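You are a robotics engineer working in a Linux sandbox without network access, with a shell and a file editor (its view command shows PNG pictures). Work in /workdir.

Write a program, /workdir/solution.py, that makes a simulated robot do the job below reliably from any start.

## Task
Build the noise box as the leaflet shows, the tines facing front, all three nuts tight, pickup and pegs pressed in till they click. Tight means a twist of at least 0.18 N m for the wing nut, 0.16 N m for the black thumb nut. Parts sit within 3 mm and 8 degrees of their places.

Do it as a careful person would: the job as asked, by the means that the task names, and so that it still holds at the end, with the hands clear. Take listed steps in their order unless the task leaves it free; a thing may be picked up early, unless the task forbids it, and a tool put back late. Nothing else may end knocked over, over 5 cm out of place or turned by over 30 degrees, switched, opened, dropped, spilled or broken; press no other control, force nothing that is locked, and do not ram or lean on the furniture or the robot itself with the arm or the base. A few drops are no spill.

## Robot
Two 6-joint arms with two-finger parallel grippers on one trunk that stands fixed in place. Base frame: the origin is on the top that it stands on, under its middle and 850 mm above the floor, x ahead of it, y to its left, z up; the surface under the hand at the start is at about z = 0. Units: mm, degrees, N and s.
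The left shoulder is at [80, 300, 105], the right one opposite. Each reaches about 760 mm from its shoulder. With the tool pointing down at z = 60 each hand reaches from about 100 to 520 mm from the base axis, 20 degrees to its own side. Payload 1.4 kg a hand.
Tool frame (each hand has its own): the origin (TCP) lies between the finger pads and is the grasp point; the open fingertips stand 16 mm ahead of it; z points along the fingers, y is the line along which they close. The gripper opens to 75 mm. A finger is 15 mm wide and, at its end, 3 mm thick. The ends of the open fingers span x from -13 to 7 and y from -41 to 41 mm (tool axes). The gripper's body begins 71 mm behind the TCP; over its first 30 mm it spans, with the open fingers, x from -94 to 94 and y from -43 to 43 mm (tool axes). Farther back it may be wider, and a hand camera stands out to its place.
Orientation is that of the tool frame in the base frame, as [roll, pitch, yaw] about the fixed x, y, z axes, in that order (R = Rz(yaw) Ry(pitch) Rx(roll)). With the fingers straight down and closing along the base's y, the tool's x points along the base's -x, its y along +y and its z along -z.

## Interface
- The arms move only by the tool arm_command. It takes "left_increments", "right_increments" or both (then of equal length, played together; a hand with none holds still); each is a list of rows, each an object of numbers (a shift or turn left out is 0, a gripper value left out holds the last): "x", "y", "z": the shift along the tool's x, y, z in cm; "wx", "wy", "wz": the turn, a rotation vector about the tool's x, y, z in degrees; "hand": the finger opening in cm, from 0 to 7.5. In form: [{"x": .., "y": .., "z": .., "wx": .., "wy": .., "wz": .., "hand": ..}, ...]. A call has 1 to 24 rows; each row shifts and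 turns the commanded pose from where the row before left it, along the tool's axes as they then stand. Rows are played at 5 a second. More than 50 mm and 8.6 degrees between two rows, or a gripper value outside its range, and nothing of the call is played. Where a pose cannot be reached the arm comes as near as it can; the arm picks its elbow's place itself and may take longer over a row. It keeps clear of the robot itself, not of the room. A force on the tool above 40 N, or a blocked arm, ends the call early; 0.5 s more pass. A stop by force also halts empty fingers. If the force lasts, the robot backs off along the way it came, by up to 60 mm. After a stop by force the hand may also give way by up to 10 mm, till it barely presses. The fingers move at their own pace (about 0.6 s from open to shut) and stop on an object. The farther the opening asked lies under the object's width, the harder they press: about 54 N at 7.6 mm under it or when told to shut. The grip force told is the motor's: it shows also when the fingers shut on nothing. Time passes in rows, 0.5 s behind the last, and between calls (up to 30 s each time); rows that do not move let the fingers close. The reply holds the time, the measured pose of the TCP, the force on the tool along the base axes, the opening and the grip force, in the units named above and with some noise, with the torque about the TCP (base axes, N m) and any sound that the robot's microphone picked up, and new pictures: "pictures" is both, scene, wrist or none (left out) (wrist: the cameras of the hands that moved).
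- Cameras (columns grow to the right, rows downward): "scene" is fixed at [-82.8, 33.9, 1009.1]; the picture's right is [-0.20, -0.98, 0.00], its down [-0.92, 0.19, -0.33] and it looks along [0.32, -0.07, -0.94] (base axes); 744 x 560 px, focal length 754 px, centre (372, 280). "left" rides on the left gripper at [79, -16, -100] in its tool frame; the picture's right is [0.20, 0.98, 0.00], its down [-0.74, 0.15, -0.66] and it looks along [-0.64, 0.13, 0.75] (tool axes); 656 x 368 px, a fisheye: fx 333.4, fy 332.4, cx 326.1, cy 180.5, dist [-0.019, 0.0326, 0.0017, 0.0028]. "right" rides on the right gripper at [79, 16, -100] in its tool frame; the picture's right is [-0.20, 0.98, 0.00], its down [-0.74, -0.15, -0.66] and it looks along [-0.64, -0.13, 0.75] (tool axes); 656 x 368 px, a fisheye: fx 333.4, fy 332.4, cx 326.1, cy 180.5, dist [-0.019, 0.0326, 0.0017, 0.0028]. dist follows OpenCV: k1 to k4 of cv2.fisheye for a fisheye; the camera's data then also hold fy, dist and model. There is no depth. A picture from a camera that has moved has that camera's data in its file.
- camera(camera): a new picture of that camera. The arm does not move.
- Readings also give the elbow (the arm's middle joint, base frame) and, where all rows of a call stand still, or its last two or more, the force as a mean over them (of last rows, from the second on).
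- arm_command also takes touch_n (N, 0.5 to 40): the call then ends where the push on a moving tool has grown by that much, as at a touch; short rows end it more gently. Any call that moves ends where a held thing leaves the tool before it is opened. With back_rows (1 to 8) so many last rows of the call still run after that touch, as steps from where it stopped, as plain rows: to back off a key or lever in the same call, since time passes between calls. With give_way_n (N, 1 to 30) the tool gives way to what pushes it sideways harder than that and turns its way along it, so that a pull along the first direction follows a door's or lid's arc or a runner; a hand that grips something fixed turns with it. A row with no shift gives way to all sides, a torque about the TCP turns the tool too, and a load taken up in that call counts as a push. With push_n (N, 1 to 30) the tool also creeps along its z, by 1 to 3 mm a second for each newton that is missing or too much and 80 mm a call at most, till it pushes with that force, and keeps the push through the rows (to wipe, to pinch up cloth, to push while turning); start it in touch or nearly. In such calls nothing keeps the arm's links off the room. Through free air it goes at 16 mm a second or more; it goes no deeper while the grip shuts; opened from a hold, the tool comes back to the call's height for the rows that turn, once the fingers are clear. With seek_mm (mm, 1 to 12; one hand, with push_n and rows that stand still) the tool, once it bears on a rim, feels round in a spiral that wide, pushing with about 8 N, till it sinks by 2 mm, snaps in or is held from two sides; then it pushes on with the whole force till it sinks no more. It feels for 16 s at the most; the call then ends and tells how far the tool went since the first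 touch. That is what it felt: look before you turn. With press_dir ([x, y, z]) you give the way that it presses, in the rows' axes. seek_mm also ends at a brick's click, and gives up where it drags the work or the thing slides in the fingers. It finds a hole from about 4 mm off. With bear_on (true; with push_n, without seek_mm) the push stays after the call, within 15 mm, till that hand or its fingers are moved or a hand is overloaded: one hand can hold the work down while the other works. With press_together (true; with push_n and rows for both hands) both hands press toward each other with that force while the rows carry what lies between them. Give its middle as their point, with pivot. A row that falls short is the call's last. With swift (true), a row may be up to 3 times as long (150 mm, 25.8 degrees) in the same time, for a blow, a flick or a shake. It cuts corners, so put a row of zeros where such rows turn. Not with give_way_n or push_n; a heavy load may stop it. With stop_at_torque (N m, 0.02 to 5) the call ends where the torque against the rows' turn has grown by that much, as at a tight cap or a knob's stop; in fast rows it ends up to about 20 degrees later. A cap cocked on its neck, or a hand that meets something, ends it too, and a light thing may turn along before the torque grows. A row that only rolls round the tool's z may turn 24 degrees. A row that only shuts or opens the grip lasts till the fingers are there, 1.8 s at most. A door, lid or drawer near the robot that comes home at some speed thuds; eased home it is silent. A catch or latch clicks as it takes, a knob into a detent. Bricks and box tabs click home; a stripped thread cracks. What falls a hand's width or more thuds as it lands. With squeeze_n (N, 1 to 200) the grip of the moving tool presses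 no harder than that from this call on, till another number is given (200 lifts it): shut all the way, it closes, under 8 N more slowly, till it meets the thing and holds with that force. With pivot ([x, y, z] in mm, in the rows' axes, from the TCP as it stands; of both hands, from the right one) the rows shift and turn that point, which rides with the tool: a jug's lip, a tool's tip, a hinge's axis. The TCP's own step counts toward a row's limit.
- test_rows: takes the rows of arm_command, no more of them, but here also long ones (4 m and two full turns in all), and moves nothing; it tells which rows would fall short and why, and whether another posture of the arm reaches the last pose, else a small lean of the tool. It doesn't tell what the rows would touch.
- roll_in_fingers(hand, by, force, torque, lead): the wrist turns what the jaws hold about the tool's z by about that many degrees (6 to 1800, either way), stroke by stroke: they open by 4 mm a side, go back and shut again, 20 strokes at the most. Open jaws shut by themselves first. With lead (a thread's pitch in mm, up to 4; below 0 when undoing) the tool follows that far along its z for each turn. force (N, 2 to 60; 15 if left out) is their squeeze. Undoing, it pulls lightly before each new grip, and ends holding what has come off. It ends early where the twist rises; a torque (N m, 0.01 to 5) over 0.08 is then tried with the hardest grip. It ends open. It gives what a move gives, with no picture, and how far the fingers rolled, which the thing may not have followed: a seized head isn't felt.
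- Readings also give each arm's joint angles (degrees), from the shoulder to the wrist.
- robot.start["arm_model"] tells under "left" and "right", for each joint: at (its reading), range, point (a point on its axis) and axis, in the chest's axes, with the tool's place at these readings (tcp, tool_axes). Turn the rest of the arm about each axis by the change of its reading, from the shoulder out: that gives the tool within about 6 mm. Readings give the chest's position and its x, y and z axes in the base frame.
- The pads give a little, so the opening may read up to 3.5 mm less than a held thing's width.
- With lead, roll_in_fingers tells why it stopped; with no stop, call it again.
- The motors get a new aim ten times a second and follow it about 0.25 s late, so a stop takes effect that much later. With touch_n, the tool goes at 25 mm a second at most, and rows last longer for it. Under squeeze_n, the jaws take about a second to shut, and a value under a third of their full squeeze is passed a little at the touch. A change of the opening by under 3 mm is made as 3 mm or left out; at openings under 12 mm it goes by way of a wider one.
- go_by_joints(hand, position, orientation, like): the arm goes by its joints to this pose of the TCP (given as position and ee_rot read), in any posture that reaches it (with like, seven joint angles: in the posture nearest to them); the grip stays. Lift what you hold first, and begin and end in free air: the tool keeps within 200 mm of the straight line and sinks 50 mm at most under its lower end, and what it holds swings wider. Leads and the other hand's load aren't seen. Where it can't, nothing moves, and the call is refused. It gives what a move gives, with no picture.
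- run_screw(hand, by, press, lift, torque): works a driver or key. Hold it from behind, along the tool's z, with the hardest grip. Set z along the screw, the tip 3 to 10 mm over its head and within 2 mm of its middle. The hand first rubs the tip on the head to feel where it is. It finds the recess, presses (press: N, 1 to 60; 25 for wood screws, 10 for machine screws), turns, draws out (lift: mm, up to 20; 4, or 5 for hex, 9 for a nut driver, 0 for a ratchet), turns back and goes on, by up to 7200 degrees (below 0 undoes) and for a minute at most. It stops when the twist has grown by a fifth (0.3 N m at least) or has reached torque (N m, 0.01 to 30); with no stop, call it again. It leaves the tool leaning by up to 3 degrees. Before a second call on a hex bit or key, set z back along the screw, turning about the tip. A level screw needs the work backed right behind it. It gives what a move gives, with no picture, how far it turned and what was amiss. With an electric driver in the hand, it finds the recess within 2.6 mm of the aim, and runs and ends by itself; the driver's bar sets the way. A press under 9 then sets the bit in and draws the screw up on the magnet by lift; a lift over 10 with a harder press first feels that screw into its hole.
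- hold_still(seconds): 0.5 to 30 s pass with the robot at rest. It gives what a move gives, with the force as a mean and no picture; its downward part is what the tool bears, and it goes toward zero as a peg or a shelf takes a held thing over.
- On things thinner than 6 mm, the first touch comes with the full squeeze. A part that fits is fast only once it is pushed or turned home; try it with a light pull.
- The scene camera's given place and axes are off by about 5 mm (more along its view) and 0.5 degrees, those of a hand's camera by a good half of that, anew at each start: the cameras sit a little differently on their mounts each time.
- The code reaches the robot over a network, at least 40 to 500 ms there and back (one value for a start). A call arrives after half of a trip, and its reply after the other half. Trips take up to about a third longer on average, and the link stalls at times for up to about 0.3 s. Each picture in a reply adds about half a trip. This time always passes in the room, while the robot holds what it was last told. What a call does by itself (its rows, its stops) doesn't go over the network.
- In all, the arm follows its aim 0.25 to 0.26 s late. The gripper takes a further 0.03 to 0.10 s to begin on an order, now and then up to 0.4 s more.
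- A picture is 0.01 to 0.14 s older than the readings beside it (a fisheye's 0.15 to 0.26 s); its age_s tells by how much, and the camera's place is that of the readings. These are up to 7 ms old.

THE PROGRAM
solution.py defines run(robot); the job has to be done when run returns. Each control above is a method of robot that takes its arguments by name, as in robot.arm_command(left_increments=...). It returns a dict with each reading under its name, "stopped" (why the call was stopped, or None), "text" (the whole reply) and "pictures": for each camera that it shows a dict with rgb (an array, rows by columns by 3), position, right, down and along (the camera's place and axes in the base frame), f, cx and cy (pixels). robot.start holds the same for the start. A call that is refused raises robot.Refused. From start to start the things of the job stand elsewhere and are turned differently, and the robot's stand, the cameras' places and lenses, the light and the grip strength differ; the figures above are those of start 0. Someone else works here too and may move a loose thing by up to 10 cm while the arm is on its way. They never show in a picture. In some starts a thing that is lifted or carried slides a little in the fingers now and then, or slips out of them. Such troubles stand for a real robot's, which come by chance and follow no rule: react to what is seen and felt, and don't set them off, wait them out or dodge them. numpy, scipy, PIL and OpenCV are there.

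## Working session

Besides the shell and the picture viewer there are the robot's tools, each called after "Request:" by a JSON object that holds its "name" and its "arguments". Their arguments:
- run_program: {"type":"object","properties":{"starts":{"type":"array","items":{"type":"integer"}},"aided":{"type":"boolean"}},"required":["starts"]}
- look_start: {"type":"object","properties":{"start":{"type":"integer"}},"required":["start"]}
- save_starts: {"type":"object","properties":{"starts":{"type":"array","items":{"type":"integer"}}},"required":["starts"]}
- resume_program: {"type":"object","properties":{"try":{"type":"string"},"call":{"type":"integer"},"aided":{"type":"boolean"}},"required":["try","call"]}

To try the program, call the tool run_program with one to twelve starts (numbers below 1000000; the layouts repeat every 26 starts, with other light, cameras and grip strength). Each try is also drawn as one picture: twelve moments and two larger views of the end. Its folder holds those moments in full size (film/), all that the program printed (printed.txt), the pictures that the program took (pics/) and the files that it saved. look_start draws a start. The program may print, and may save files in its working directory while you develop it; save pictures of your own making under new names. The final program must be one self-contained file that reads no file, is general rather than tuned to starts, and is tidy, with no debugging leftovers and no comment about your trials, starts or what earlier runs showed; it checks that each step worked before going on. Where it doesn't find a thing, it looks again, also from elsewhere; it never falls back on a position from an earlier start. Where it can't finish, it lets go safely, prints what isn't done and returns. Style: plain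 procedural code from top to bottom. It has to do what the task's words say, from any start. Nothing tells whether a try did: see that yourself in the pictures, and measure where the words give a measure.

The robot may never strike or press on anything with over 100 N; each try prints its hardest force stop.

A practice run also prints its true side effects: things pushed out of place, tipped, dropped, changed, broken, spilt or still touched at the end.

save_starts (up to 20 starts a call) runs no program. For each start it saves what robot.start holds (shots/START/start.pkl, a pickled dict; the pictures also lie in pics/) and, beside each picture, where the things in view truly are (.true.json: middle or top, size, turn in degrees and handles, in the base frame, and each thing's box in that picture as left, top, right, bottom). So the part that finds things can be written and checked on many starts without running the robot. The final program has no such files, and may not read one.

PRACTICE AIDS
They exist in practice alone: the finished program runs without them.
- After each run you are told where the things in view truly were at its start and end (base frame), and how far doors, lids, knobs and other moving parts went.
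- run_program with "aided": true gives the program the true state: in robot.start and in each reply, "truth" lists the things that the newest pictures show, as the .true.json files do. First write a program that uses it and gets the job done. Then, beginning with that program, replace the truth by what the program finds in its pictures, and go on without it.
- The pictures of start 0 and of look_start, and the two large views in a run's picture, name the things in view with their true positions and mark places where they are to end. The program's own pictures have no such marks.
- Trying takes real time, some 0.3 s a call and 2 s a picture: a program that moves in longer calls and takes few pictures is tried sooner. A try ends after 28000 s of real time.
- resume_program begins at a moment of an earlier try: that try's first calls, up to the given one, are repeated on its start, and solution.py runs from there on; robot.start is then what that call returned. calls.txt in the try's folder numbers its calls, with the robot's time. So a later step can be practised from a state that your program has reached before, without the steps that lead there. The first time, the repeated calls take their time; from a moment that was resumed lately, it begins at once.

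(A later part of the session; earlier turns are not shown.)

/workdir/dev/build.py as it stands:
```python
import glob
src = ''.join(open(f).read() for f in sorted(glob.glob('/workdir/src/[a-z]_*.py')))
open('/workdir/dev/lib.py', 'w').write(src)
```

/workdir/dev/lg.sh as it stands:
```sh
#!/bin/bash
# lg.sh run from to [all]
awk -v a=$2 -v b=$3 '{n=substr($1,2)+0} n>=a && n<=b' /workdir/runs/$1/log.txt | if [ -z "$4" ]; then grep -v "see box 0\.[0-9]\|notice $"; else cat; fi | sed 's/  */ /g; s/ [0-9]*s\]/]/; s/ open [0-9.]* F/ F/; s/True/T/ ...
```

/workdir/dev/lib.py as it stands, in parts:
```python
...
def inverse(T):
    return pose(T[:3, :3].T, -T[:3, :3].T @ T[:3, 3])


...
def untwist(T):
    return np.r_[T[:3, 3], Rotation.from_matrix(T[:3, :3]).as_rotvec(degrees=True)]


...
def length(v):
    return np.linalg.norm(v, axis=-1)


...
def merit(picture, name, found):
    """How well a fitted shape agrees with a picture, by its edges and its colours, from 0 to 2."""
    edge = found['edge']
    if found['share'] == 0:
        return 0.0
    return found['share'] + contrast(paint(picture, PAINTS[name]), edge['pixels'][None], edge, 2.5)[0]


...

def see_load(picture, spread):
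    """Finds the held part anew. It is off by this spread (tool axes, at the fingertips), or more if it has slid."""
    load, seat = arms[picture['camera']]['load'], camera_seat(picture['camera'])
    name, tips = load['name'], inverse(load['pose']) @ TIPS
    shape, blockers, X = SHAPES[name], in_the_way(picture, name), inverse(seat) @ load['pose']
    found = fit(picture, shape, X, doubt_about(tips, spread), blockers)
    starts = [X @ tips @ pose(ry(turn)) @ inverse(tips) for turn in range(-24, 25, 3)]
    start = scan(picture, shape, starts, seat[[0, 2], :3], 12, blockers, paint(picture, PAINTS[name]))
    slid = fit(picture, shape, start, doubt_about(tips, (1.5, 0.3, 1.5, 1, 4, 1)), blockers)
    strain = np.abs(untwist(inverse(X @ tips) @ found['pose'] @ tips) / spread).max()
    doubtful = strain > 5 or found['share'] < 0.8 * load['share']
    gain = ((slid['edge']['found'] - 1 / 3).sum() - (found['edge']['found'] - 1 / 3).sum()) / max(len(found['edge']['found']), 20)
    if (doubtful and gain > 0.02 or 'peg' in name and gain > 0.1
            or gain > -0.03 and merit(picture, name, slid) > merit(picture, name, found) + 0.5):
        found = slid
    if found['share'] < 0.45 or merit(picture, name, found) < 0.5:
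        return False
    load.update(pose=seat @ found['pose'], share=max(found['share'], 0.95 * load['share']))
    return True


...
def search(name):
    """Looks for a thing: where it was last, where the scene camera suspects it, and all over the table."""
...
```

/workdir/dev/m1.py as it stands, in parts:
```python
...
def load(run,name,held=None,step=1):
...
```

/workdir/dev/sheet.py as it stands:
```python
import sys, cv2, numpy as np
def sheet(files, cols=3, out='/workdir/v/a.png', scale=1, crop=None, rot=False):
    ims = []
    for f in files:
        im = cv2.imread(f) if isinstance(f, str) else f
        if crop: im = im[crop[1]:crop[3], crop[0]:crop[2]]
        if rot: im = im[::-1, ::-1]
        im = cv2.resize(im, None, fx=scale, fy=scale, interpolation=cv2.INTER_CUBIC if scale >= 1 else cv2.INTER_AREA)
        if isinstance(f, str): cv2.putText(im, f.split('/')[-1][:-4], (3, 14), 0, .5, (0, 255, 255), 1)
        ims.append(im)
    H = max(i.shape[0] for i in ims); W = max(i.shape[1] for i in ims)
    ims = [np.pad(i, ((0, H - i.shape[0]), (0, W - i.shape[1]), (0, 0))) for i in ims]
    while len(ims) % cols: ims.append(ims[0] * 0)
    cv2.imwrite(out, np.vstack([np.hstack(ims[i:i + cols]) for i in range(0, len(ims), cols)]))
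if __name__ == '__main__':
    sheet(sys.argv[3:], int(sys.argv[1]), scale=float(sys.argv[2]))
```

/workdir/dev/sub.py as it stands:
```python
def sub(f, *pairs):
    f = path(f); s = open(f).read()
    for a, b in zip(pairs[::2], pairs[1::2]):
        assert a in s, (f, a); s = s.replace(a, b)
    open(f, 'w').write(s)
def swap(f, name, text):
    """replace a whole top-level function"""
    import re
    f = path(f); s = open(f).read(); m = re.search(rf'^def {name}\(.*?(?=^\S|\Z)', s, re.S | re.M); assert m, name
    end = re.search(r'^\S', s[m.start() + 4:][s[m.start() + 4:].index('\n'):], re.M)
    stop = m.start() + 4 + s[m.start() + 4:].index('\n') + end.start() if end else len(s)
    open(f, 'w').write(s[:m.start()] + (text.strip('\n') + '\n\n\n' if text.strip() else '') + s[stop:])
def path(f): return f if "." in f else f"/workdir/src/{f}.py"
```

```bash
cd /workdir/dev; ./lg.sh 035_start147 476 640 | head -110
```

```text
[476] mounted pickup T 0.87/1.75 89 z 0.4 yaw 151
[476] STATE 476 before black sleeve
[476] PLAN black sleeve ('right', 'tilt -24')
[480] travel right T [156.6 -227.1 85.0]
[481] notice black sleeve [152.2 -233.9 0] t0 h96 moved 17
[481] PLAN black sleeve ('right', 'tilt -24')
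[483] travel right T [160.1 -235.3 85.6]
[484] see black sleeve 0.7 0.68/1.35 50 [0 0.4 1.1 0 0.1 0]
[486] see black sleeve 0.7 0.69/1.39 61 [-0.2 0.4 2.1 0 0.1 0]
[486] settle T 0 [1.0 0.6 2.4 -0.2 -0.3 0.1]
[487] glide T [1.2 0.5 2.2 -0.2 -0.3 0.1]
[488] see box 1.0 0.96/1.33 351 [-0.3 0 0.3 -0.1 0.2 0]
[488] see black sleeve 0.6 0.64/1.19 65 [-0.2 0.3 1.9 0 0.1 0]
[490] settle T 2 [0.6 0.2 0.7 0 -0.3 0.2]
[491] see black sleeve 0.7 0.71/1.25 72 [-0.6 0.5 1.5 0 0.1 0]
[493] load T 0.74/1.11 62 [-0.3 0 0.1 0.2 0.3 0] rel [131.6 16.1 -42.8 -0.2 0.3 104.1] F [0.4 0.6 -0.1]
[494] glide T [-1.3 -0.4 -1.0 -0.1 0.6 0]
[495] load T 0.56/1.13 47 [0 0 0 0 -0.1 0] SLID 0.59/1.41 53 [5.5 -1.5 3.9 -3.2 -11.2 0] rel [130.7 23.2 -14.1 8.4 -10.8 103.7] F [-0.3 0.1 -0.3]
[495] turn 60
[496] travel right T [173.5 -109.4 147.3]
[497] load T 0.63/1.47 57 [0 0.1 0 0 0.2 0] rel [-0.5 -0.1 80.6 0 1.1 -0.3] F [0.6 -0.4 -1.2]
[498] settle T 1 [-0.8 -0.5 -1.3 0.9 -0.4 -3.2]
[499] load T 0.62/1.46 55 [0 0 0 0 0.1 0] rel [0.1 0.4 75.9 2.2 -1.5 3.3] F [1.1 0.3 0.8]
[500] settle T 1 [0 0.2 1.0 0.6 -0.2 -5.0]
[501] load T 0.63/1.48 56 [0 0 0 0 0 0] rel [0 -0.5 70.3 1.5 -1.0 5.0] F [-0.9 0.5 1.9]
[502] dip 13.3 T
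[503] see box 1.0 0.95/1.90 311 [0 0.5 -0.5 0.2 -0.3 0]
[503] load T 0.62/1.48 55 [0 0 0 0 0 0] rel [-5.0 2.2 62.9 -2.6 3.0 4.6] F [-1.3 1.7 1.0]
[503] felt [5.5 65.4]
[504] dip -8.6 T
[505] load T 0.66/1.48 61 [0.1 0 0 -0.1 0 0] rel [-5.0 2.0 74.6 0.6 1.9 4.8] F [1.7 0.1 0.3]
[507] settle T 2 [-0.1 0.1 -0.8 -0.2 0.9 -7.1]
[508] load T 0.68/1.46 63 [-0.1 0 0 -0.1 0 0] rel [-0.2 -0.6 75.7 3.9 -1.6 7.1] F [-0.5 -0.2 0]
[512] settle T 4 [-0.2 -0.2 -1.1 0.1 -1.1 -6.1]
[513] see box 1.0 0.96/1.90 306 [0.4 -0.1 -0.2 0.2 -0.2 -0.1]
[513] load T 0.62/1.41 58 [0 0 0 0 0.1 0] rel [-0.1 0.4 72.7 1.3 0.1 6.1] F [0.3 0.3 0.9]
[521] settle False 8 [-0.3 -0.4 -1.0 -0.6 -1.3 -1.6]
[522] see box 1.0 0.95/1.89 298 [0 0.4 -0.1 0.2 -0.1 -0.1]
[522] load T 0.72/1.49 67 [0 0 0 0 0.1 0] rel [-0.4 0.2 72.6 1.5 0.6 1.6] F [0.3 1.8 0.7]
[523] dip 15.6 T
[524] see box 1.0 0.97/1.90 316 [0.1 0.6 -0.4 0.3 -0.3 -0.1]
[524] load T 0.68/1.51 63 [0 0 0 0 0 0] rel [-4.7 3.8 63.3 -3.6 5.4 0.8] F [-1.3 3.6 2.1]
[524] felt [6.1 63.3]
[525] dip -10.7 T
[526] see box 1.0 0.96/1.89 306 [0 -1.9 0.3 0 -0.1 0.2]
[526] load T 0.72/1.53 66 [0 0 0 0 0 0] rel [-4.9 3.3 74.6 0.4 4.1 1.0] F [-0.4 -0.8 -1.3]
[529] settle T 3 [0.1 0.2 0.2 0.2 0 -2.4]
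[530] load T 0.68/1.44 63 [0 0 0 0 0 0] rel [-1.2 -1.0 74.7 3.0 -1.2 2.6] F [-0.7 0.2 -0.7]
[536] settle T 6 [0.3 0 -1.2 -0.7 -0.8 -2.7]
[537] load T 0.66/1.42 61 [0 0 0 0 0 0] rel [0.6 0.1 72.6 2.0 0.2 2.6] F [-1.3 -1.1 0.9]
[545] settle False 8 [-0.2 -0.8 -1.1 0.1 -0.7 -2.5]
[546] see box 1.0 0.96/1.90 299 [0.3 0.1 0.1 0.2 -0.1 -0.1]
[546] load T 0.67/1.44 62 [0 0 0 0 0 0] rel [-0.6 0.6 72.7 1.5 -0.3 2.5] F [-0.7 -0.2 0.6]
[554] settle False 8 [-0.1 -0.7 -1.2 0 -0.7 -3.9]
[555] load T 0.68/1.46 63 [0 0 0 0 0 0] rel [-0.6 0.1 72.6 1.5 -0.3 4.0] F [-0.4 -0.8 0.7]
[563] settle False 8 [0.5 -1.2 -1.0 0.4 -0.9 -3.8]
[564] see box 1.0 0.96/1.90 303 [0.5 -0.7 0 0.1 -0.1 0]
[564] load T 0.68/1.45 63 [0 0 0 0 0 0] rel [-1.0 0.8 72.6 1.2 -0.4 3.8] F [0.4 -0.2 0.4]
[571] settle T 7 [0.3 -0.4 -1.2 -0.4 -0.4 -5.7]
[572] see box 1.0 0.95/1.89 297 [-0.1 -0.5 0 0.2 -0.1 0.1]
[572] load T 0.69/1.47 64 [-0.1 0 0 0 0 0] rel [-0.3 0.1 72.7 2.1 -0.1 5.7] F [0.1 0.1 0.3]
[573] dip 15.7 T
[574] see box 1.0 0.98/1.92 327 [0.1 1.1 -0.3 0.2 -0.2 -0.2]
[574] load T 0.63/1.47 58 [0 0 0 0 0 0] rel [-5.4 2.9 61.8 -3.0 4.3 5.4] F [-1.5 2.1 1.1]
[574] felt [6.2 61.8]
[575] dip -12.2 T
[576] see box 1.0 0.95/1.89 312 [0.3 -1.5 0.3 0 -0.1 0.1]
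[576] load T 0.64/1.45 59 [0 0 0 0 0 0] rel [-6.3 2.0 73.9 1.2 2.8 5.8] F [-0.1 -1.5 -0.2]
[578] settle T 2 [-0.1 0.6 2.7 0.4 0 -6.5]
[579] load T 0.70/1.49 65 [-0.1 0 0 0 0 0] rel [-0.5 -0.6 72.7 2.8 -1.4 6.5] F [0.1 0.3 0.4]
[587] settle False 8 [0.1 -1.0 -0.5 1.0 0 -5.2]
[588] load T 0.68/1.48 63 [0 0 0 0 0 0] rel [-1.9 0.7 72.8 1.4 -1.4 5.2] F [1.2 -1.2 0.6]
[594] settle T 6 [0.5 -0.1 -0.5 0.2 0.6 -6.8]
[595] see box 1.0 0.95/1.90 307 [0.5 -0.2 0 0.1 -0.1 0]
[595] load T 0.65/1.44 60 [0 0 0 0 0 0] rel [-1.6 0.1 72.8 2.4 -1.3 6.8] F [-0.6 -1.1 -0.5]
[596] dip 15.8 T
[597] see box 1.0 0.97/1.92 323 [0.3 0.4 -0.6 0.1 -0.3 -0.1]
[597] load T 0.65/1.48 60 [0 0 0 0 0 0] rel [-5.7 2.4 60.7 -2.8 2.6 6.7] F [-0.7 1.8 1.3]
[597] felt [6.2 60.7]
[598] dip -13.3 T
[599] see box 1.0 0.95/1.90 307 [-0.1 -2.1 0.4 0.1 0 0.3]
[599] load T 0.64/1.43 59 [0 0 0 0 0 0] rel [-6.1 1.8 73.9 1.9 0.8 6.9] F [1.1 -1.3 -1.6]
[601] settle T 2 [-0.4 0.4 1.1 0.7 -0.4 -6.7]
[602] see box 1.0 0.95/1.90 299 [0.1 0.3 0 0.2 -0.1 0]
[602] load T 0.70/1.49 64 [0 0 0 0 0 0] rel [1.3 -0.7 73.0 2.4 -1.3 6.7] F [0 -0.4 -0.8]
[610] settle False 8 [-0.3 -0.7 -1.8 0.3 -0.4 -8.7]
[611] load T 0.65/1.43 60 [0 0 0 0 0 0] rel [0.5 0 72.6 1.6 -0.6 8.8] F [0.2 -1.0 2.4]
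[619] settle False 8 [0.1 -0.7 -1.9 -0.8 -0.7 -4.9]
[620] load T 0.66/1.46 61 [0 0 0 0 0 0] rel [0.4 0.1 72.7 2.2 0.4 4.9] F [0 -1.1 2.0]
[628] settle False 8 [0.5 -2.3 -2.0 0.7 0.3 -4.4]
[629] see box 1.0 0.95/1.90 294 [-0.1 -0.1 0.2 0.2 0 0]
[629] load T 0.65/1.47 60 [0 0 0 0 0 0] rel [-0.9 0.8 72.7 1.7 -1.5 4.4] F [0.3 -0.2 1.6]
[637] settle False 8 [0.4 -2.2 -2.1 0.2 -0.5 -4.7]
[638] load T 0.65/1.45 60 [0 0 0 0 0 0] rel [-0.8 0.9 72.8 1.6 -0.6 4.8] F [-1.0 0.1 -0.4]
```

```bash
cd /workdir/dev; cat show.py; OMP_NUM_THREADS=1 python3 show.py 035_start147 3 400 491 493 495 495r 501 503
```

```text
"""show.py run cols size  n[:name] ...  -> crops of the fits made after call n"""
import sys, pickle, glob, cv2, numpy as np
from sheet import sheet
def fits(run):
    run = min(glob.glob(f'/workdir/runs/{run}*'), key=len); f = open(run + '/fits.pkl', 'rb'); out = []
    files = {c: sorted(glob.glob(f'{run}/pics/*_{c}.png'), key=lambda x: int(x.split('/')[-1].split('_')[0])) for c in ('left', 'right', 'scene')}
    while True:
        try: d = pickle.load(f)
        except Exception: return out
        if d['cam'] and d['k'] < len(files[d['cam']]): d['file'] = files[d['cam']][d['k']]; out.append(d)
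def tile(ds, size, dots=True, margin=14, gamma=.75, whole=False):
    im = cv2.imread(ds[0]['file']); im = (255 * (im / 255.) ** gamma).astype(np.uint8); uv = ds[-1]['pixels']
    if whole or not len(uv): k = size / im.shape[1]; o = np.zeros(2); out = (size, int(im.shape[0] * k))
    else: c = (uv.min(0) + uv.max(0)) / 2; r = int(np.ptp(uv, axis=0).max() / 2 + margin); o = np.round(c - r); k = size / (2 * r); out = (size, size)
    im = cv2.warpAffine(im, np.array([[k, 0, (0.5 - o[0]) * k - .5], [0, k, (0.5 - o[1]) * k - .5]]), out, flags=cv2.INTER_CUBIC)
    for d in ds if dots else []:
        for u, r in zip(d['pixels'], d['found'] if d['found'] is not None else np.zeros(len(d['pixels']))):
            cv2.circle(im, tuple(np.round(((u - o + .5) * k - .5) * 8).astype(int).tolist()), 8, (0, 255, 0) if r else (0, 0, 255), -1, cv2.LINE_AA, 3)
    cv2.putText(im, f"{ds[-1]['n']} {ds[-1]['name']} {ds[-1]['share']:.2f}", (3, 14), 0, .45, (0, 255, 255), 1); return im
if __name__ == '__main__':
    F = fits(sys.argv[1]); ims = []
    for a in sys.argv[4:]:
        whole, dots = 'w' in a, 'r' not in a; n = int(a.strip('wrq')); ds = [d for d in F if d['n'] == n and (d['quiet'] == ('q' in a))]
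        if ds: ims.append(tile(ds, int(sys.argv[3]), dots, whole=whole))
        else: print('no fit at', n)
    sheet(ims, int(sys.argv[2]))
```

View /workdir/v/a.png

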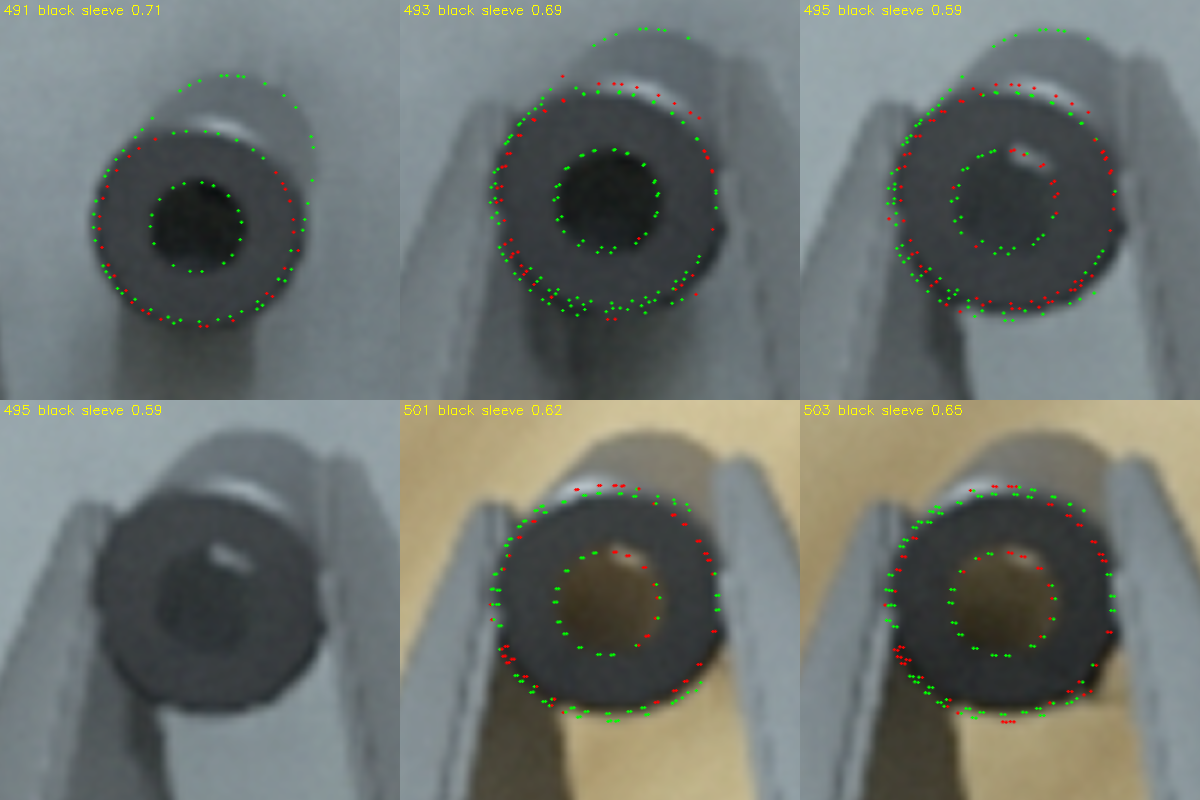

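```bash
cd /workdir/dev; cat > s9.py <<'EOF'
import glob,re,sys
for f in sorted(glob.glob('/workdir/runs/0[23][0-9]_*/log.txt')):
    if f.split('/')[3][:3] not in ('028','029','035'): continue
    name=None; prev=None; L=open(f).read().split('\n')
    for i,l in enumerate(L):
        m=re.search(r'PLAN (.*?) \(',l)
        if m: name=m.group(1); prev=None
        if '  load ' in l:
            m=re.search(r'load (\w+) (\S+) (\d+) (\[.*?\]) (?:SLID (\S+) (\d+) (\[.*?\]))?',l)
            if 'SLID' in l and m.group(1)=='True':
                nxt=[re.search(r'load \w+ (\S+)',x).group(1) for x in L[i+1:i+12] if '  load ' in x][:1]
                print(f.split('/')[3][:3]+f.split('/')[3][9:], l.split()[0][1:], name, 'prev',prev, 'now',m.group(2),m.group(3),m.group(4),'slid',m.group(5),m.group(6),m.group(7),nxt)
            prev=m.group(5) or m.group(2)
EOF
python3 s9.py | sed 's/-0\.0/0/g; s/\b0\.0\b/0/g' | cut -c1-170 | awk 'NR<=90'; python3 s9.py | wc -l
```

```text
02816 975 long spring prev 0.76/1.26 now 0.47/0.72 20 [0 0 0 0 0 0] slid 0.83/0.92 35 [-0.3 -0.3 -1.1 0.2 -0.1 0.1] ['0.80/0.80']
02829 953 red peg prev 0.48/0.96 now 0.42/0.89 23 [0 -0.1 0 -0.1 0 0] slid 0.52/1.17 16 [-15.5 -4.3 3.5 -4.8 16.8 0.1] ['0.48/1.11']
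02829 964 red peg prev 0.55/1.25 now 0.23/0.42 7 [0 0 0 0 0 0] slid 0.65/1.38 36 [7.1 1.7 7.8 0.7 -3.7 -0.1] ['0.45/1.06']
02829 966 red peg prev 0.65/1.38 now 0.45/1.06 23 [-0.1 0 0 0 0 0] slid 0.52/1.19 28 [0 0.1 1.6 0.2 -0.3 0.1] ['0.65/1.37']
02829 994 red peg prev 0.62/1.33 now 0.49/1.11 26 [0.1 0 0 0 -0.1 0] slid 0.65/1.19 28 [-0.4 0.1 -7.4 -0.2 0.7 0.1] ['0.65/1.26']
02833 887 short spring prev 0.49/0.91 now 0.52/0.71 47 [-0.1 0 0 0 0 0] slid 0.69/1.38 85 [2.0 0.4 6.6 2.1 -7.9 -0.1] ['0.66/1.22']
02833 1467 long spring prev 0.83/1.45 now 0.62/0.65 66 [-0.2 -0.4 0 -0.3 0.1 0] slid 0.72/1.28 78 [-0.3 -1.4 -5.9 -2.8 0 0] ['0.58/0.78']
02833 1469 long spring prev 0.72/1.28 now 0.58/0.78 63 [0 -0.4 -0.1 -0.3 0 0] slid 0.77/1.25 82 [-0.7 5.0 -1.2 2.0 0.7 0] ['0.75/1.21']
02838 572 white sleeve prev 0.71/0.79 now 0.60/0.60 21 [-0.1 -0.1 0 0 0 0] slid 0.78/0.78 18 [0.1 -0.2 -3.2 -4.8 18.1 0] []
02838 945 long spring prev 0.61/1.15 now 0.57/0.64 70 [-0.3 0.1 0 0.2 0.2 0] slid 0.68/1.27 98 [0.4 -2.3 -5.0 -2.3 -0.5 0] ['0.73/1.18']
02840 591 large bell prev 0.90/1.81 now 0.14/0.52 22 [-0.1 0.1 0 0 0 0] slid 0.89/1.81 139 [-1.9 1.2 0.1 1.2 2.3 0] ['0.91/1.78']
02867 850 red peg prev 0.59/1.12 now 0.61/1.28 45 [0 0.2 0 0.2 -0.1 0] slid 0.79/1.40 56 [1.1 1.7 -0.7 2.5 -1.4 0] ['0.79/1.38']
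02873 1135 blue peg prev 0.85/1.58 now 0.58/1.19 67 [0.1 0 0 0 0 0] slid 0.61/1.23 71 [0.1 -0.2 0.3 0.2 -0.1 0] ['0.60/1.24']
02875 46 bridge prev 0.94/1.88 now 0.72/1.63 126 [0.1 0 0 -0.1 0.4 -0.1] slid 0.80/1.73 143 [-0.2 0 0.4 -1.0 0.9 -0.2] ['0.85/1.50']
02875 627 black sleeve prev 0.92/1.54 now 0.65/1.02 36 [-0.1 0 0 0 0.1 0] slid 0.73/1.10 36 [-0.3 0 0.1 0.4 0.2 0] []
02875 1015 short spring prev 0.71/1.32 now 0.52/1.11 47 [0.5 0 0 0 -0.4 0] slid 0.75/1.28 67 [2.5 0 0 0 -3.4 0] ['0.83/1.19']
029104 524 black sleeve prev 0.81/1.14 now 0.61/0.80 33 [0 -0.1 0 0 0.1 0] slid 0.92/1.02 22 [0 -0.3 -3.2 -22.7 0.1 -0.1] []
029104 939 long spring prev 0.70/1.31 now 0.64/1.21 77 [0 0.1 0 0 0 0] slid 0.77/1.31 75 [0.2 1.9 -1.3 1.1 -0.2 0] ['0.76/1.28']
029108 517 white sleeve prev 0.87/0.95 now 0.68/0.69 27 [-0.1 -0.1 0 0 0 0] slid 0.86/0.87 19 [0.7 0.4 -4.1 -14.2 13.9 0] []
029108 890 short spring prev 0.78/1.42 now 0.67/1.32 60 [0.4 0 0.1 0 -0.2 0] slid 0.84/1.45 72 [1.3 0.1 0.8 0.1 -1.9 0] []
029108 910 long spring prev 0.68/1.32 now 0.50/0.99 55 [0 0.3 0.1 0.2 -0.1 0] slid 0.64/1.23 61 [-0.2 2.6 -0.9 2.0 0.1 0] ['0.67/1.27']
029108 916 long spring prev 0.67/1.27 now 0.58/1.10 52 [0 0 0 0 0 0] slid 0.71/1.21 85 [-0.1 0.9 0.6 2.7 0.4 0] ['0.76/1.15']
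029109 517 black sleeve prev 0.87/1.17 now 0.67/0.85 33 [0 0 0 0 -0.2 0] slid 0.73/0.88 35 [-0.3 0.3 0.6 0.5 -1.3 0] []
029109 576 white sleeve prev 0.86/1.06 now 0.58/0.83 22 [-0.1 0 0 0 -0.1 0] slid 0.90/1.16 19 [0.1 -0.2 -3.0 -5.4 19.5 0.1] []
029109 912 long spring prev 0.70/1.35 now 0.55/1.10 60 [0 0 0 0 0 0] slid 0.67/1.20 58 [0.4 2.0 -3.1 -4.9 3.3 -0.1] ['0.63/1.15']
029109 916 long spring prev 0.67/1.20 now 0.63/1.15 55 [0 0.1 0 0 0 0] slid 0.80/1.20 70 [0.9 2.0 -0.1 3.6 -2.1 0.3] ['0.78/1.23']
029110 513 black sleeve prev 0.94/1.37 now 0.66/0.87 31 [-0.1 0 0 0 0 0] slid 0.75/0.93 33 [-0.4 0 0.3 1.0 -0.1 0] []
029110 932 short spring prev 0.65/1.28 now 0.36/0.59 24 [0 0 0 -0.1 0.1 0] slid 0.64/1.15 47 [-0.3 -0.3 0 0.6 -2.6 0] ['0.85/1.26']
029110 969 long spring prev 0.74/1.40 now 0.55/0.60 52 [-0.1 -0.3 -0.1 -0.2 0.1 0] slid 0.86/1.34 81 [0.1 1.9 -8.4 1.0 0 -0.1] ['0.75/1.18']
029113 993 long spring prev None now 0.66/1.40 79 [0.3 0.2 0.1 0.1 -0.2 0] slid 0.87/1.62 74 [0.2 1.7 -1.5 0.7 -0.3 0] ['0.79/1.47']
029114 49 bridge prev 0.96/1.94 now 0.71/1.69 132 [0 -0.1 0 -0.1 0.1 0] slid 0.89/1.88 166 [-0.4 -0.3 0.7 -2.3 0.8 -0.2] ['0.88/1.45']
029114 60 bridge prev 0.85/1.39 now 0.67/1.20 126 [0 -0.1 0 0.1 0 0] slid 0.80/1.36 144 [0.8 -0.2 -1.1 0.8 -0.8 0.2] ['0.80/0.92']
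029114 841 green peg prev 0.85/1.66 now 0.52/1.17 49 [0.2 -0.1 0 0.1 -0.1 0] slid 0.82/1.57 77 [2.6 3.1 -2.3 0.9 -1.3 0] ['0.85/1.54']
029115 513 white sleeve prev 0.87/0.95 now 0.65/0.65 30 [-0.1 0 0 0 0 0] slid 0.71/0.71 15 [1.0 0.4 -3.9 -8.5 14.7 0] []
029115 893 long spring prev None now 0.60/1.40 70 [0.1 -0.1 -0.3 0.3 -0.1 0] slid 0.73/1.56 55 [-0.5 -0.7 -1.6 -6.9 3.9 0] ['0.71/1.29']
029121 514 black sleeve prev 0.70/0.76 now 0.63/0.78 48 [0 0 0 0 0 0] slid 0.79/1.33 58 [10.7 -0.2 1.1 0.1 -20.8 0] ['0.68/1.34']
029121 564 black sleeve prev 0.93/1.69 now 0.16/0.55 10 [0 0 0 0 0 0] slid 0.92/1.41 59 [2.1 0.1 -0.5 0.1 -0.7 0] ['0.88/1.48']
029121 969 long spring prev 0.86/1.59 now 0.71/1.37 65 [0 0 0 0 0 0] slid 0.88/1.51 79 [0.8 1.7 -0.8 2.3 -1.1 0.1] ['0.71/1.22']
029122 78 comb prev 0.90/1.46 now 0.82/1.32 679 [-0.2 -0.2 -0.7 -0.5 2.2 -0.3] slid 0.85/1.36 706 [0.2 -0.2 -1.6 -1.1 2.1 -0.5] ['0.88/1.42']
029122 498 large bell prev 0.92/1.66 now 0.11/0.26 14 [0 0 0 0 0 0] slid 0.82/1.77 107 [-2.0 -1.2 -5.0 -0.4 0.7 0] ['0.84/1.82']
029124 501 black sleeve prev 0.86/1.11 now 0.60/0.79 27 [0 0 0 0 -0.1 0] slid 0.73/0.92 33 [0 0.2 0.3 0.3 -1.5 0] []
029124 563 white sleeve prev 0.81/1.07 now 0.42/0.73 16 [0 0.1 0 0.1 0 0] slid 0.55/0.94 12 [0.6 -1.6 -4.9 15.0 8.8 0] []
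029128 1035 long spring prev 0.68/1.30 now 0.71/1.27 66 [0.1 0 0 0 -0.1 0] slid 0.86/1.31 78 [-0.3 2.2 -0.6 0.1 0 0] ['0.79/1.24']
029128 1053 long spring prev 0.79/1.17 now 0.79/1.14 73 [0.1 0 -0.1 0 0 0] slid 0.94/1.37 76 [0 -0.9 -1.2 -5.2 -0.1 0.1] ['0.88/1.30']
029128 1057 long spring prev 0.88/1.30 now 0.59/1.03 51 [0 -0.1 0 0 0 0] slid 0.82/1.29 75 [-0.1 2.4 -0.1 4.7 0 0.1] ['0.88/1.33']
029128 1075 long spring prev 0.85/1.23 now 0.74/1.14 68 [0 -0.2 -0.1 -0.2 0 0] slid 0.87/1.26 72 [-0.1 -1.1 -0.9 -4.7 0 0] ['0.86/1.27']
029128 1079 long spring prev 0.86/1.27 now 0.70/1.21 60 [-0.1 0 -0.1 0.2 0 0] slid 0.85/1.34 77 [-0.3 2.3 -0.3 4.0 0.2 0.1] ['0.90/1.40']
029129 575 white sleeve prev 0.72/0.69 now 0.36/0.36 14 [-0.1 0 0 0 -0.1 0] slid 0.80/0.79 43 [-1.8 0.1 2.7 -0.4 0 0] []
029129 930 short spring prev 0.64/1.15 now 0.62/1.08 53 [0.1 0 0 0 -0.1 0] slid 0.80/1.28 69 [-3.1 2.6 -4.1 2.6 2.5 0] ['0.76/1.24']
035145 511 black sleeve prev 0.85/1.31 now 0.60/0.98 24 [0 0 0 0 0 0] slid 0.96/1.25 22 [0.1 0 -3.2 0.2 23.0 -0.1] []
035147 495 black sleeve prev 0.74/1.11 now 0.56/1.13 47 [0 0 0 0 -0.1 0] slid 0.59/1.41 53 [5.5 -1.5 3.9 -3.2 -11.2 0] ['0.63/1.47']
035147 775 black sleeve prev 0.62/1.33 now 0.52/1.18 48 [0 0 0 0 0 0] slid 0.70/1.35 65 [-0.2 0 0.6 -0.4 0.6 0.1] ['0.68/1.33']
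035147 1320 black sleeve prev 0.92/1.45 now 0.64/1.05 30 [0 0.1 0 0.1 0 0] slid 0.74/1.19 40 [0 1.1 1.6 -2.6 -1.4 0] []
035151 279 right wing nut prev 0.61/1.10 now 0.55/1.06 47 [-0.1 0 0 0 0 0] slid 0.59/1.13 51 [-0.3 0.1 0.1 0 0.1 0.4] ['0.72/1.24']
035154 533 black sleeve prev 0.92/1.28 now 0.65/1.01 28 [-0.1 0 0 0 0 0] slid 0.70/1.05 30 [-0.1 0.1 0.1 0.4 -0.2 0] []
035155 520 black sleeve prev 0.90/1.36 now 0.68/1.09 32 [0 0.1 0 0.1 0 0] slid 0.71/0.78 42 [0.2 0.6 0.6 -0.1 -0.3 0] []
035155 543 large bell prev 0.98/1.95 now 0.86/1.79 130 [-0.7 0.8 0.3 0 0.1 0] slid 0.92/1.89 140 [-0.9 0.8 0.4 -0.2 0.7 0.2] ['0.93/1.90']
035155 573 white sleeve prev 0.66/1.36 now 0.51/1.13 35 [-0.1 0 0 0 -0.2 0] slid 0.53/1.36 40 [-0.9 0.3 -0.1 0.5 1.7 0] ['0.72/0.60']
035155 952 long spring prev 0.66/1.33 now 0.53/1.09 70 [-0.1 -0.1 0 -0.1 0.1 0] slid 0.76/1.29 69 [0.6 3.6 -2.9 1.3 -0.3 0] ['0.75/1.32']
59
```

```bash
cd /workdir/dev; ./lg.sh 029_start121 508 570 | grep -v "settle\|see box" | head -30; OMP_NUM_THREADS=1 python3 show.py 029_start121 4 300 512 514 514r 516r
```

```text
[508] load T 0.67/0.87 51 [-0.1 0 0 0 0.2 0] rel [3.0 0 76.8 0 -0.6 -0.2] F [0 -0.9 0.1]
[511] load T 0.70/0.76 53 [0 0 0 0 0.1 0] rel [-0.8 0.3 74.9 -2.6 0.9 -3.1] F [0.6 0 0]
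[514] load T 0.63/0.78 48 [0 0 0 0 0 0] SLID 0.79/1.33 58 [10.7 -0.2 1.1 0.1 -20.8 0] rel [11.7 -0.4 73.3 -2.5 -20.3 -2.8] F [-0.1 -0.3 0.6]
[519] load T 0.68/1.34 50 [0 0 0 0 0.1 0] rel [-0.8 0.8 71.9 -3.1 0 -1.6] F [-0.2 0.6 -0.7]
[521] load T 0.63/1.24 46 [0 0 0 0 0 0] rel [0.2 0.2 71.5 -2.2 -0.3 -0.4] F [-0.5 -0.2 -0.8]
[522] dip 14.5 T
[523] load T 0.70/1.43 51 [0 0 0 0 0 0] rel [-2.6 -0.5 58.4 3.2 1.9 -0.5] F [1.8 -0.7 1.3]
[524] glide T [-7.8 -0.8 -11.2 -0.6 3.8 -0.1]
[525] load T 0.66/1.48 39 [0 0 0 0 0 0] rel [-11.8 -1.6 9.9 -0.9 4.2 0] F [4.3 1.1 0.3]
[526] glide T [-9.7 -1.0 -14.7 -1.1 4.2 0.2]
[527] load T 0.64/1.44 38 [-0.1 0 0 0 0 0] rel [-11.7 -1.8 8.2 -1.1 4.2 0] F [6.1 0.2 1.3]
[528] glide T [-9.6 -0.8 -14.5 -1.3 4.2 0]
[529] load T 0.74/1.50 42 [0 0 0 0 0 0] rel [-11.7 -1.8 2.8 -1.3 4.1 0] F [6.0 -0.1 1.4]
[532] mounted black sleeve False 0.26/0.26 11 z 2.8 yaw -75
[532] TROUBLE the black sleeve is not seen on its seat
[537] travel right T [296.2 -289.0 366.9]
[539] travel right T [160.9 -111.6 138.2]
[541] mounted black sleeve False 0.25/0.25 15 z 2.8 yaw -75
[543] travel right T [144.3 -132.0 133.5]
[544] mounted black sleeve False 0.28/0.28 13 z 2.8 yaw -75
[547] travel right T [160.2 -111.2 140.9]
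[548] notice black sleeve [196.3 -100.3 43.0] new
[548] PLAN black sleeve ('right', 'tilt 8')
[551] travel right T [193.4 -100.2 127.5]
[552] see black sleeve 0.9629629629629629 0.96/1.75 52 [0.3 -0.1 0.5 0 0 0]
[554] see black sleeve 0.8813559322033898 0.88/1.63 52 [0.6 -0.1 0.7 0 0 0]
[555] glide T [-0.4 0.6 0.9 0.1 0 -0.1]
[556] see black sleeve 0.9538461538461539 0.95/1.81 62 [0.7 -0.2 0.7 0 0 0]
[558] see black sleeve 0.9090909090909091 0.91/1.76 60 [0.6 -0.1 0.9 0 0 0]
[560] load T 1.00/1.83 40 [0.1 -0.2 0.1 -0.2 -0.3 0] rel [-8.5 23.4 0.2 -0.3 -0.3 -75.0] F [0.7 0.6 -0.8]
no fit at 512
no fit at 516
```

View /workdir/v/a.png

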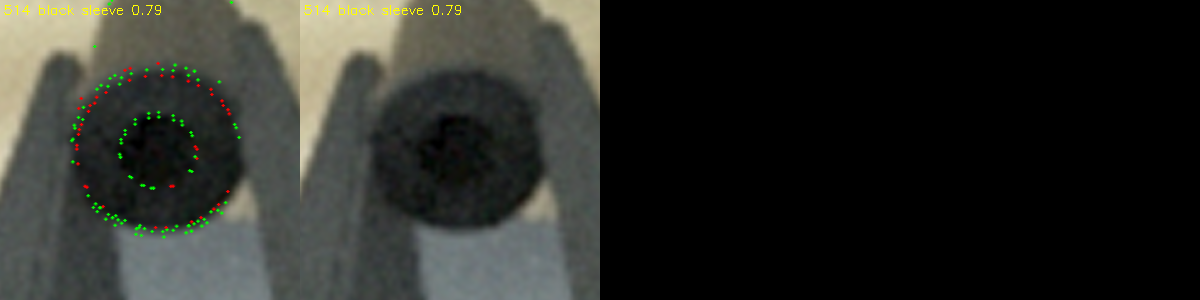

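```bash
cd /workdir/dev; cat > s10.py <<'EOF'
import glob,re,sys,pickle,numpy as np
from scipy.spatial.distance import cdist
from lib import untwist, inverse, length
def news(a,b):
    if a['found'] is None or not len(a['pixels']): return 0
    p=a['pixels'][a['found']]
    return int((cdist(p,b['pixels']).min(1,initial=9)>2.5).sum())
for f in sorted(glob.glob('/workdir/runs/0[23][0-9]_*/log.txt')):
    if f.split('/')[3][:3] not in ('028','029','035'): continue
    ns=[int(l.split()[0][1:]) for l in open(f) if '  load True' in l and 'SLID' in l]
    g=open(f.replace('log.txt','fits.pkl'),'rb'); F={}
    while True:
        try: d=pickle.load(g)
        except Exception: break
        if d['n'] in ns and d['held'] and d['name']!='box': F.setdefault(d['n'],[]).append(d)
    for n,ds in F.items():
        a,b=ds[-2:]; v=untwist(inverse(a['pose'])@b['pose'])
        if length(v[3:])>4 or length(v[:3])>3: print(f.split('/')[3][:3]+f.split('/')[3][9:],n,a['name'],'%.1fmm %.0fdeg'%(length(v[:3]),length(v[3:])),'N',len(a['pixels']),'fresh',news(b,a),'stale',news(a,b))
EOF
python3 s10.py
```

```text
02829 953 red peg 16.4mm 17deg N 55 fresh 2 stale 15
02829 964 red peg 10.7mm 4deg N 31 fresh 36 stale 5
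02829 994 red peg 7.4mm 1deg N 53 fresh 8 stale 13
02833 887 short spring 6.9mm 8deg N 91 fresh 62 stale 24
02833 1467 long spring 5.9mm 3deg N 107 fresh 44 stale 28
02833 1469 long spring 5.6mm 2deg N 109 fresh 31 stale 13
02838 572 white sleeve 3.2mm 19deg N 35 fresh 2 stale 11
02838 945 long spring 5.6mm 3deg N 122 fresh 49 stale 25
029104 524 black sleeve 3.2mm 23deg N 54 fresh 6 stale 21
029108 517 white sleeve 4.2mm 20deg N 40 fresh 3 stale 14
029109 576 white sleeve 3.0mm 20deg N 38 fresh 2 stale 10
029109 912 long spring 3.7mm 6deg N 109 fresh 8 stale 13
029109 916 long spring 2.2mm 4deg N 87 fresh 7 stale 6
029110 969 long spring 8.7mm 1deg N 94 fresh 39 stale 21
029114 841 green peg 4.6mm 1deg N 95 fresh 14 stale 4
029115 513 white sleeve 4.1mm 17deg N 46 fresh 0 stale 15
029115 893 long spring 1.6mm 8deg N 117 fresh 15 stale 27
029121 514 black sleeve 10.8mm 21deg N 76 fresh 3 stale 14
029122 498 large bell 5.5mm 1deg N 126 fresh 94 stale 8
029124 563 white sleeve 5.2mm 17deg N 38 fresh 0 stale 7
029128 1053 long spring 1.5mm 5deg N 92 fresh 11 stale 16
029128 1057 long spring 2.5mm 5deg N 87 fresh 15 stale 2
029128 1075 long spring 1.2mm 5deg N 92 fresh 10 stale 14
029129 575 white sleeve 3.2mm 0deg N 39 fresh 10 stale 0
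029129 930 short spring 5.9mm 4deg N 86 fresh 33 stale 13
035145 511 black sleeve 3.2mm 23deg N 40 fresh 6 stale 8
035147 495 black sleeve 6.8mm 12deg N 84 fresh 3 stale 9
035155 952 long spring 4.7mm 1deg N 133 fresh 14 stale 14
```

```bash
cat > /tmp/e.py <<'EOF'
from sub import *
sub('i_seeing', '''def see_load(picture, spread):''', '''def news(found, other):
    """How many of the edge points that were found for one pose lie off the outline of another."""
    return (cdist(found['edge']['pixels'][found['edge']['found']], other['edge']['pixels']).min(1, initial=9) > 2.5).sum()


def see_load(picture, spread):''',
'''    if (doubtful and gain > 0.02 or 'peg' in name and gain > 0.1
            or gain > -0.03 and merit(picture, name, slid) > merit(picture, name, found) + 0.5):
''', '''    if news(slid, found) >= news(found, slid) and (doubtful and gain > 0.02 or 'peg' in name and gain > 0.1
                                                   or gain > -0.03 and merit(picture, name, slid) > merit(picture, name, found) + 0.5):
''')
EOF
cd /workdir/dev && PYTHONPATH=.:$PYTHONPATH python3 /tmp/e.py && python3 build.py; ./lg.sh 035_start147 1424 1442; ./lg.sh 035_start155 945 990 | grep -v "settle\|see box"; OMP_NUM_THREADS=1 python3 show.py 035_start147 4 300 1428 1430 1430r 1430w
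```

```text
[1424] mounted small bell T 0.79/1.30 140 z -0.3 yaw 150
[1424] STATE 1424 before thumb nut
[1424] PLAN thumb nut ('right', 'tilt 8')
[1427] travel right T [310.4 -214.7 73.1]
[1428] see thumb nut 0.9 0.91/1.64 75 [0.3 -0.2 -0.7 0 0 0]
[1430] see thumb nut 0 0.03/0.03 3 [-0.1 0.1 -0.1 0 0 0]
[1430] TROUBLE the thumb nut is no longer in its place
[1434] travel right T [299.1 -288.6 369.8]
[1434] PLAN thumb nut ('right', 'tilt 8')
[1436] travel right T [312.4 -212.0 73.7]
[1437] notice thumb nut [327.5 -280.4 0] t0 h92 moved 68
[1437] PLAN thumb nut ('right', 'tilt 8')
[1439] travel right T [324.9 -279.5 74.9]
[1440] see thumb nut 0.8 0.81/1.80 65 [0.2 0 -0.4 0 0.1 0]
[1442] see thumb nut 0.8 0.79/1.78 75 [0.5 0.2 -0.7 0 0.1 0]
[1442] settle T 0 [0.3 -1.7 1.9 0.1 -0.2 0.1]
[946] see long spring 0.8 0.77/1.51 135 [0.1 0.1 0.1 -0.2 -0.3 0]
[948] load T 0.77/1.51 65 [0.4 -0.3 0.1 -0.5 -0.1 0] rel [-352.7 71.3 -24.8 -0.4 0.4 -2.8] F [-0.5 0.2 0]
[949] glide T [1.3 -0.6 2.0 -0.2 -0.5 0.1]
[950] load T 0.66/1.33 77 [0 0.1 0 0 0 0] rel [-353.5 69.7 -2.9 -0.9 0.6 -2.9] F [-0.2 -0.7 -1.2]
[950] turn 345
[951] travel left T [265.0 -133.7 111.6]
[952] load T 0.53/1.09 70 [-0.1 -0.1 0 -0.1 0.1 0] SLID 0.76/1.29 69 [0.6 3.6 -2.9 1.3 -0.3 0] rel [0.9 -1.3 18.1 0.9 0 -0.2] F [-1.4 1.6 -1.9]
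[954] load T 0.75/1.32 68 [0 0 0 -0.1 0 0] rel [1.6 0.7 19.3 1.2 -0.5 1.8] F [-1.2 3.0 -1.5]
[956] load T 0.78/1.36 71 [0 0 0 0 0 0] rel [0.9 0.1 17.2 1.0 0.1 0.6] F [-1.1 -0.5 0.1]
[957] dip 15.2 T
[958] load T 0.79/1.22 71 [-0.1 0 0 0 0.1 0] rel [0.2 -0.1 9.8 0.5 0.9 0.7] F [-1.6 3.5 3.9]
[959] bear 9 T [0.5 0.4 -10.7 0.3 1.0 -0.4] F [-0.1 -1.3 4.7]
[960] load T 0.83/1.26 75 [0 0 0 0 0 0] rel [0.2 -0.3 10.8 1.1 -0.1 0.4] F [-0.1 -1.3 4.7]
[960] felt [0.6 11.0]
[961] dip -8.0 T
[962] load T 0.73/1.23 66 [0 0.2 0 0.2 0 0] rel [0.7 0.1 15.3 1.6 -0.5 0.4] F [1.0 -1.9 0.1]
[964] load T 0.75/1.29 68 [0 0 0 0.1 0 0] rel [0.8 0.2 15.8 1.7 -0.6 0.4] F [0.4 0.9 -1.4]
[965] dip 13.8 T
[966] load T 0.78/1.19 71 [0 -0.1 0 -0.1 0 0] rel [0.4 0.2 9.7 1.2 0 0.4] F [-1.9 4.7 3.8]
[967] bear 9 T [0.5 0.9 -10.6 0.4 1.1 -0.2] F [-0.3 2.2 1.5]
[968] load T 0.83/1.27 75 [-0.1 0.1 0 0.1 0.1 0] rel [0.4 -0.1 10.8 1.2 -0.1 0.3] F [-0.3 2.2 1.5]
[968] felt [0.5 11.0]
[969] dip -8.0 T
[970] load T 0.77/1.25 69 [0 0.1 0 0.1 -0.1 0] rel [0.9 0.2 15.7 1.7 -0.6 0.3] F [1.6 -2.0 -0.4]
[971] dip 13.7 T
[972] load T 0.84/1.26 76 [-0.1 0 0 0 0 0] rel [0.4 0.2 10.0 1.3 0 0.4] F [-2.1 4.2 4.7]
[973] bear 9 T [-0.4 1.3 -5.3 0.1 1.0 -0.4] F [-0.2 -0.4 2.0]
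[974] load T 0.86/1.40 70 [-0.1 0 0 -0.1 0 0] rel [0 1.6 5.4 0.9 0.1 0.5] F [-0.2 -0.4 2.0]
[975] bear 12 T [-2.2 0.3 -3.1 0.1 0.8 -0.5] F [0 2.2 -0.9]
[976] load T 0.88/1.43 71 [0.1 0 0 0.1 -0.1 0] rel [0.1 2.1 3.0 0.9 0 0.5] F [0 2.2 -0.9]
[977] SOUND heard: snap F [1.2 -0.7 1.7] [0.1 -0.1 0.5]
[977] STOP stopped in row 8 (left hand): the force on the tool passed its limit at 40 N (the readings
[978] bear 20 False [-2.2 0.5 0.8 -0.2 0.7 -0.5] F [-0.5 2.4 -3.2]
[979] load T 0.84/1.56 68 [0 0 0 0 0 0] rel [0 1.8 -0.9 0.6 0.3 0.5] F [-0.5 2.4 -3.2]
[982] mounted long spring T 0.71/1.47 96 z -0.8 yaw -15
[986] travel left T [281.6 301.6 336.5]
```

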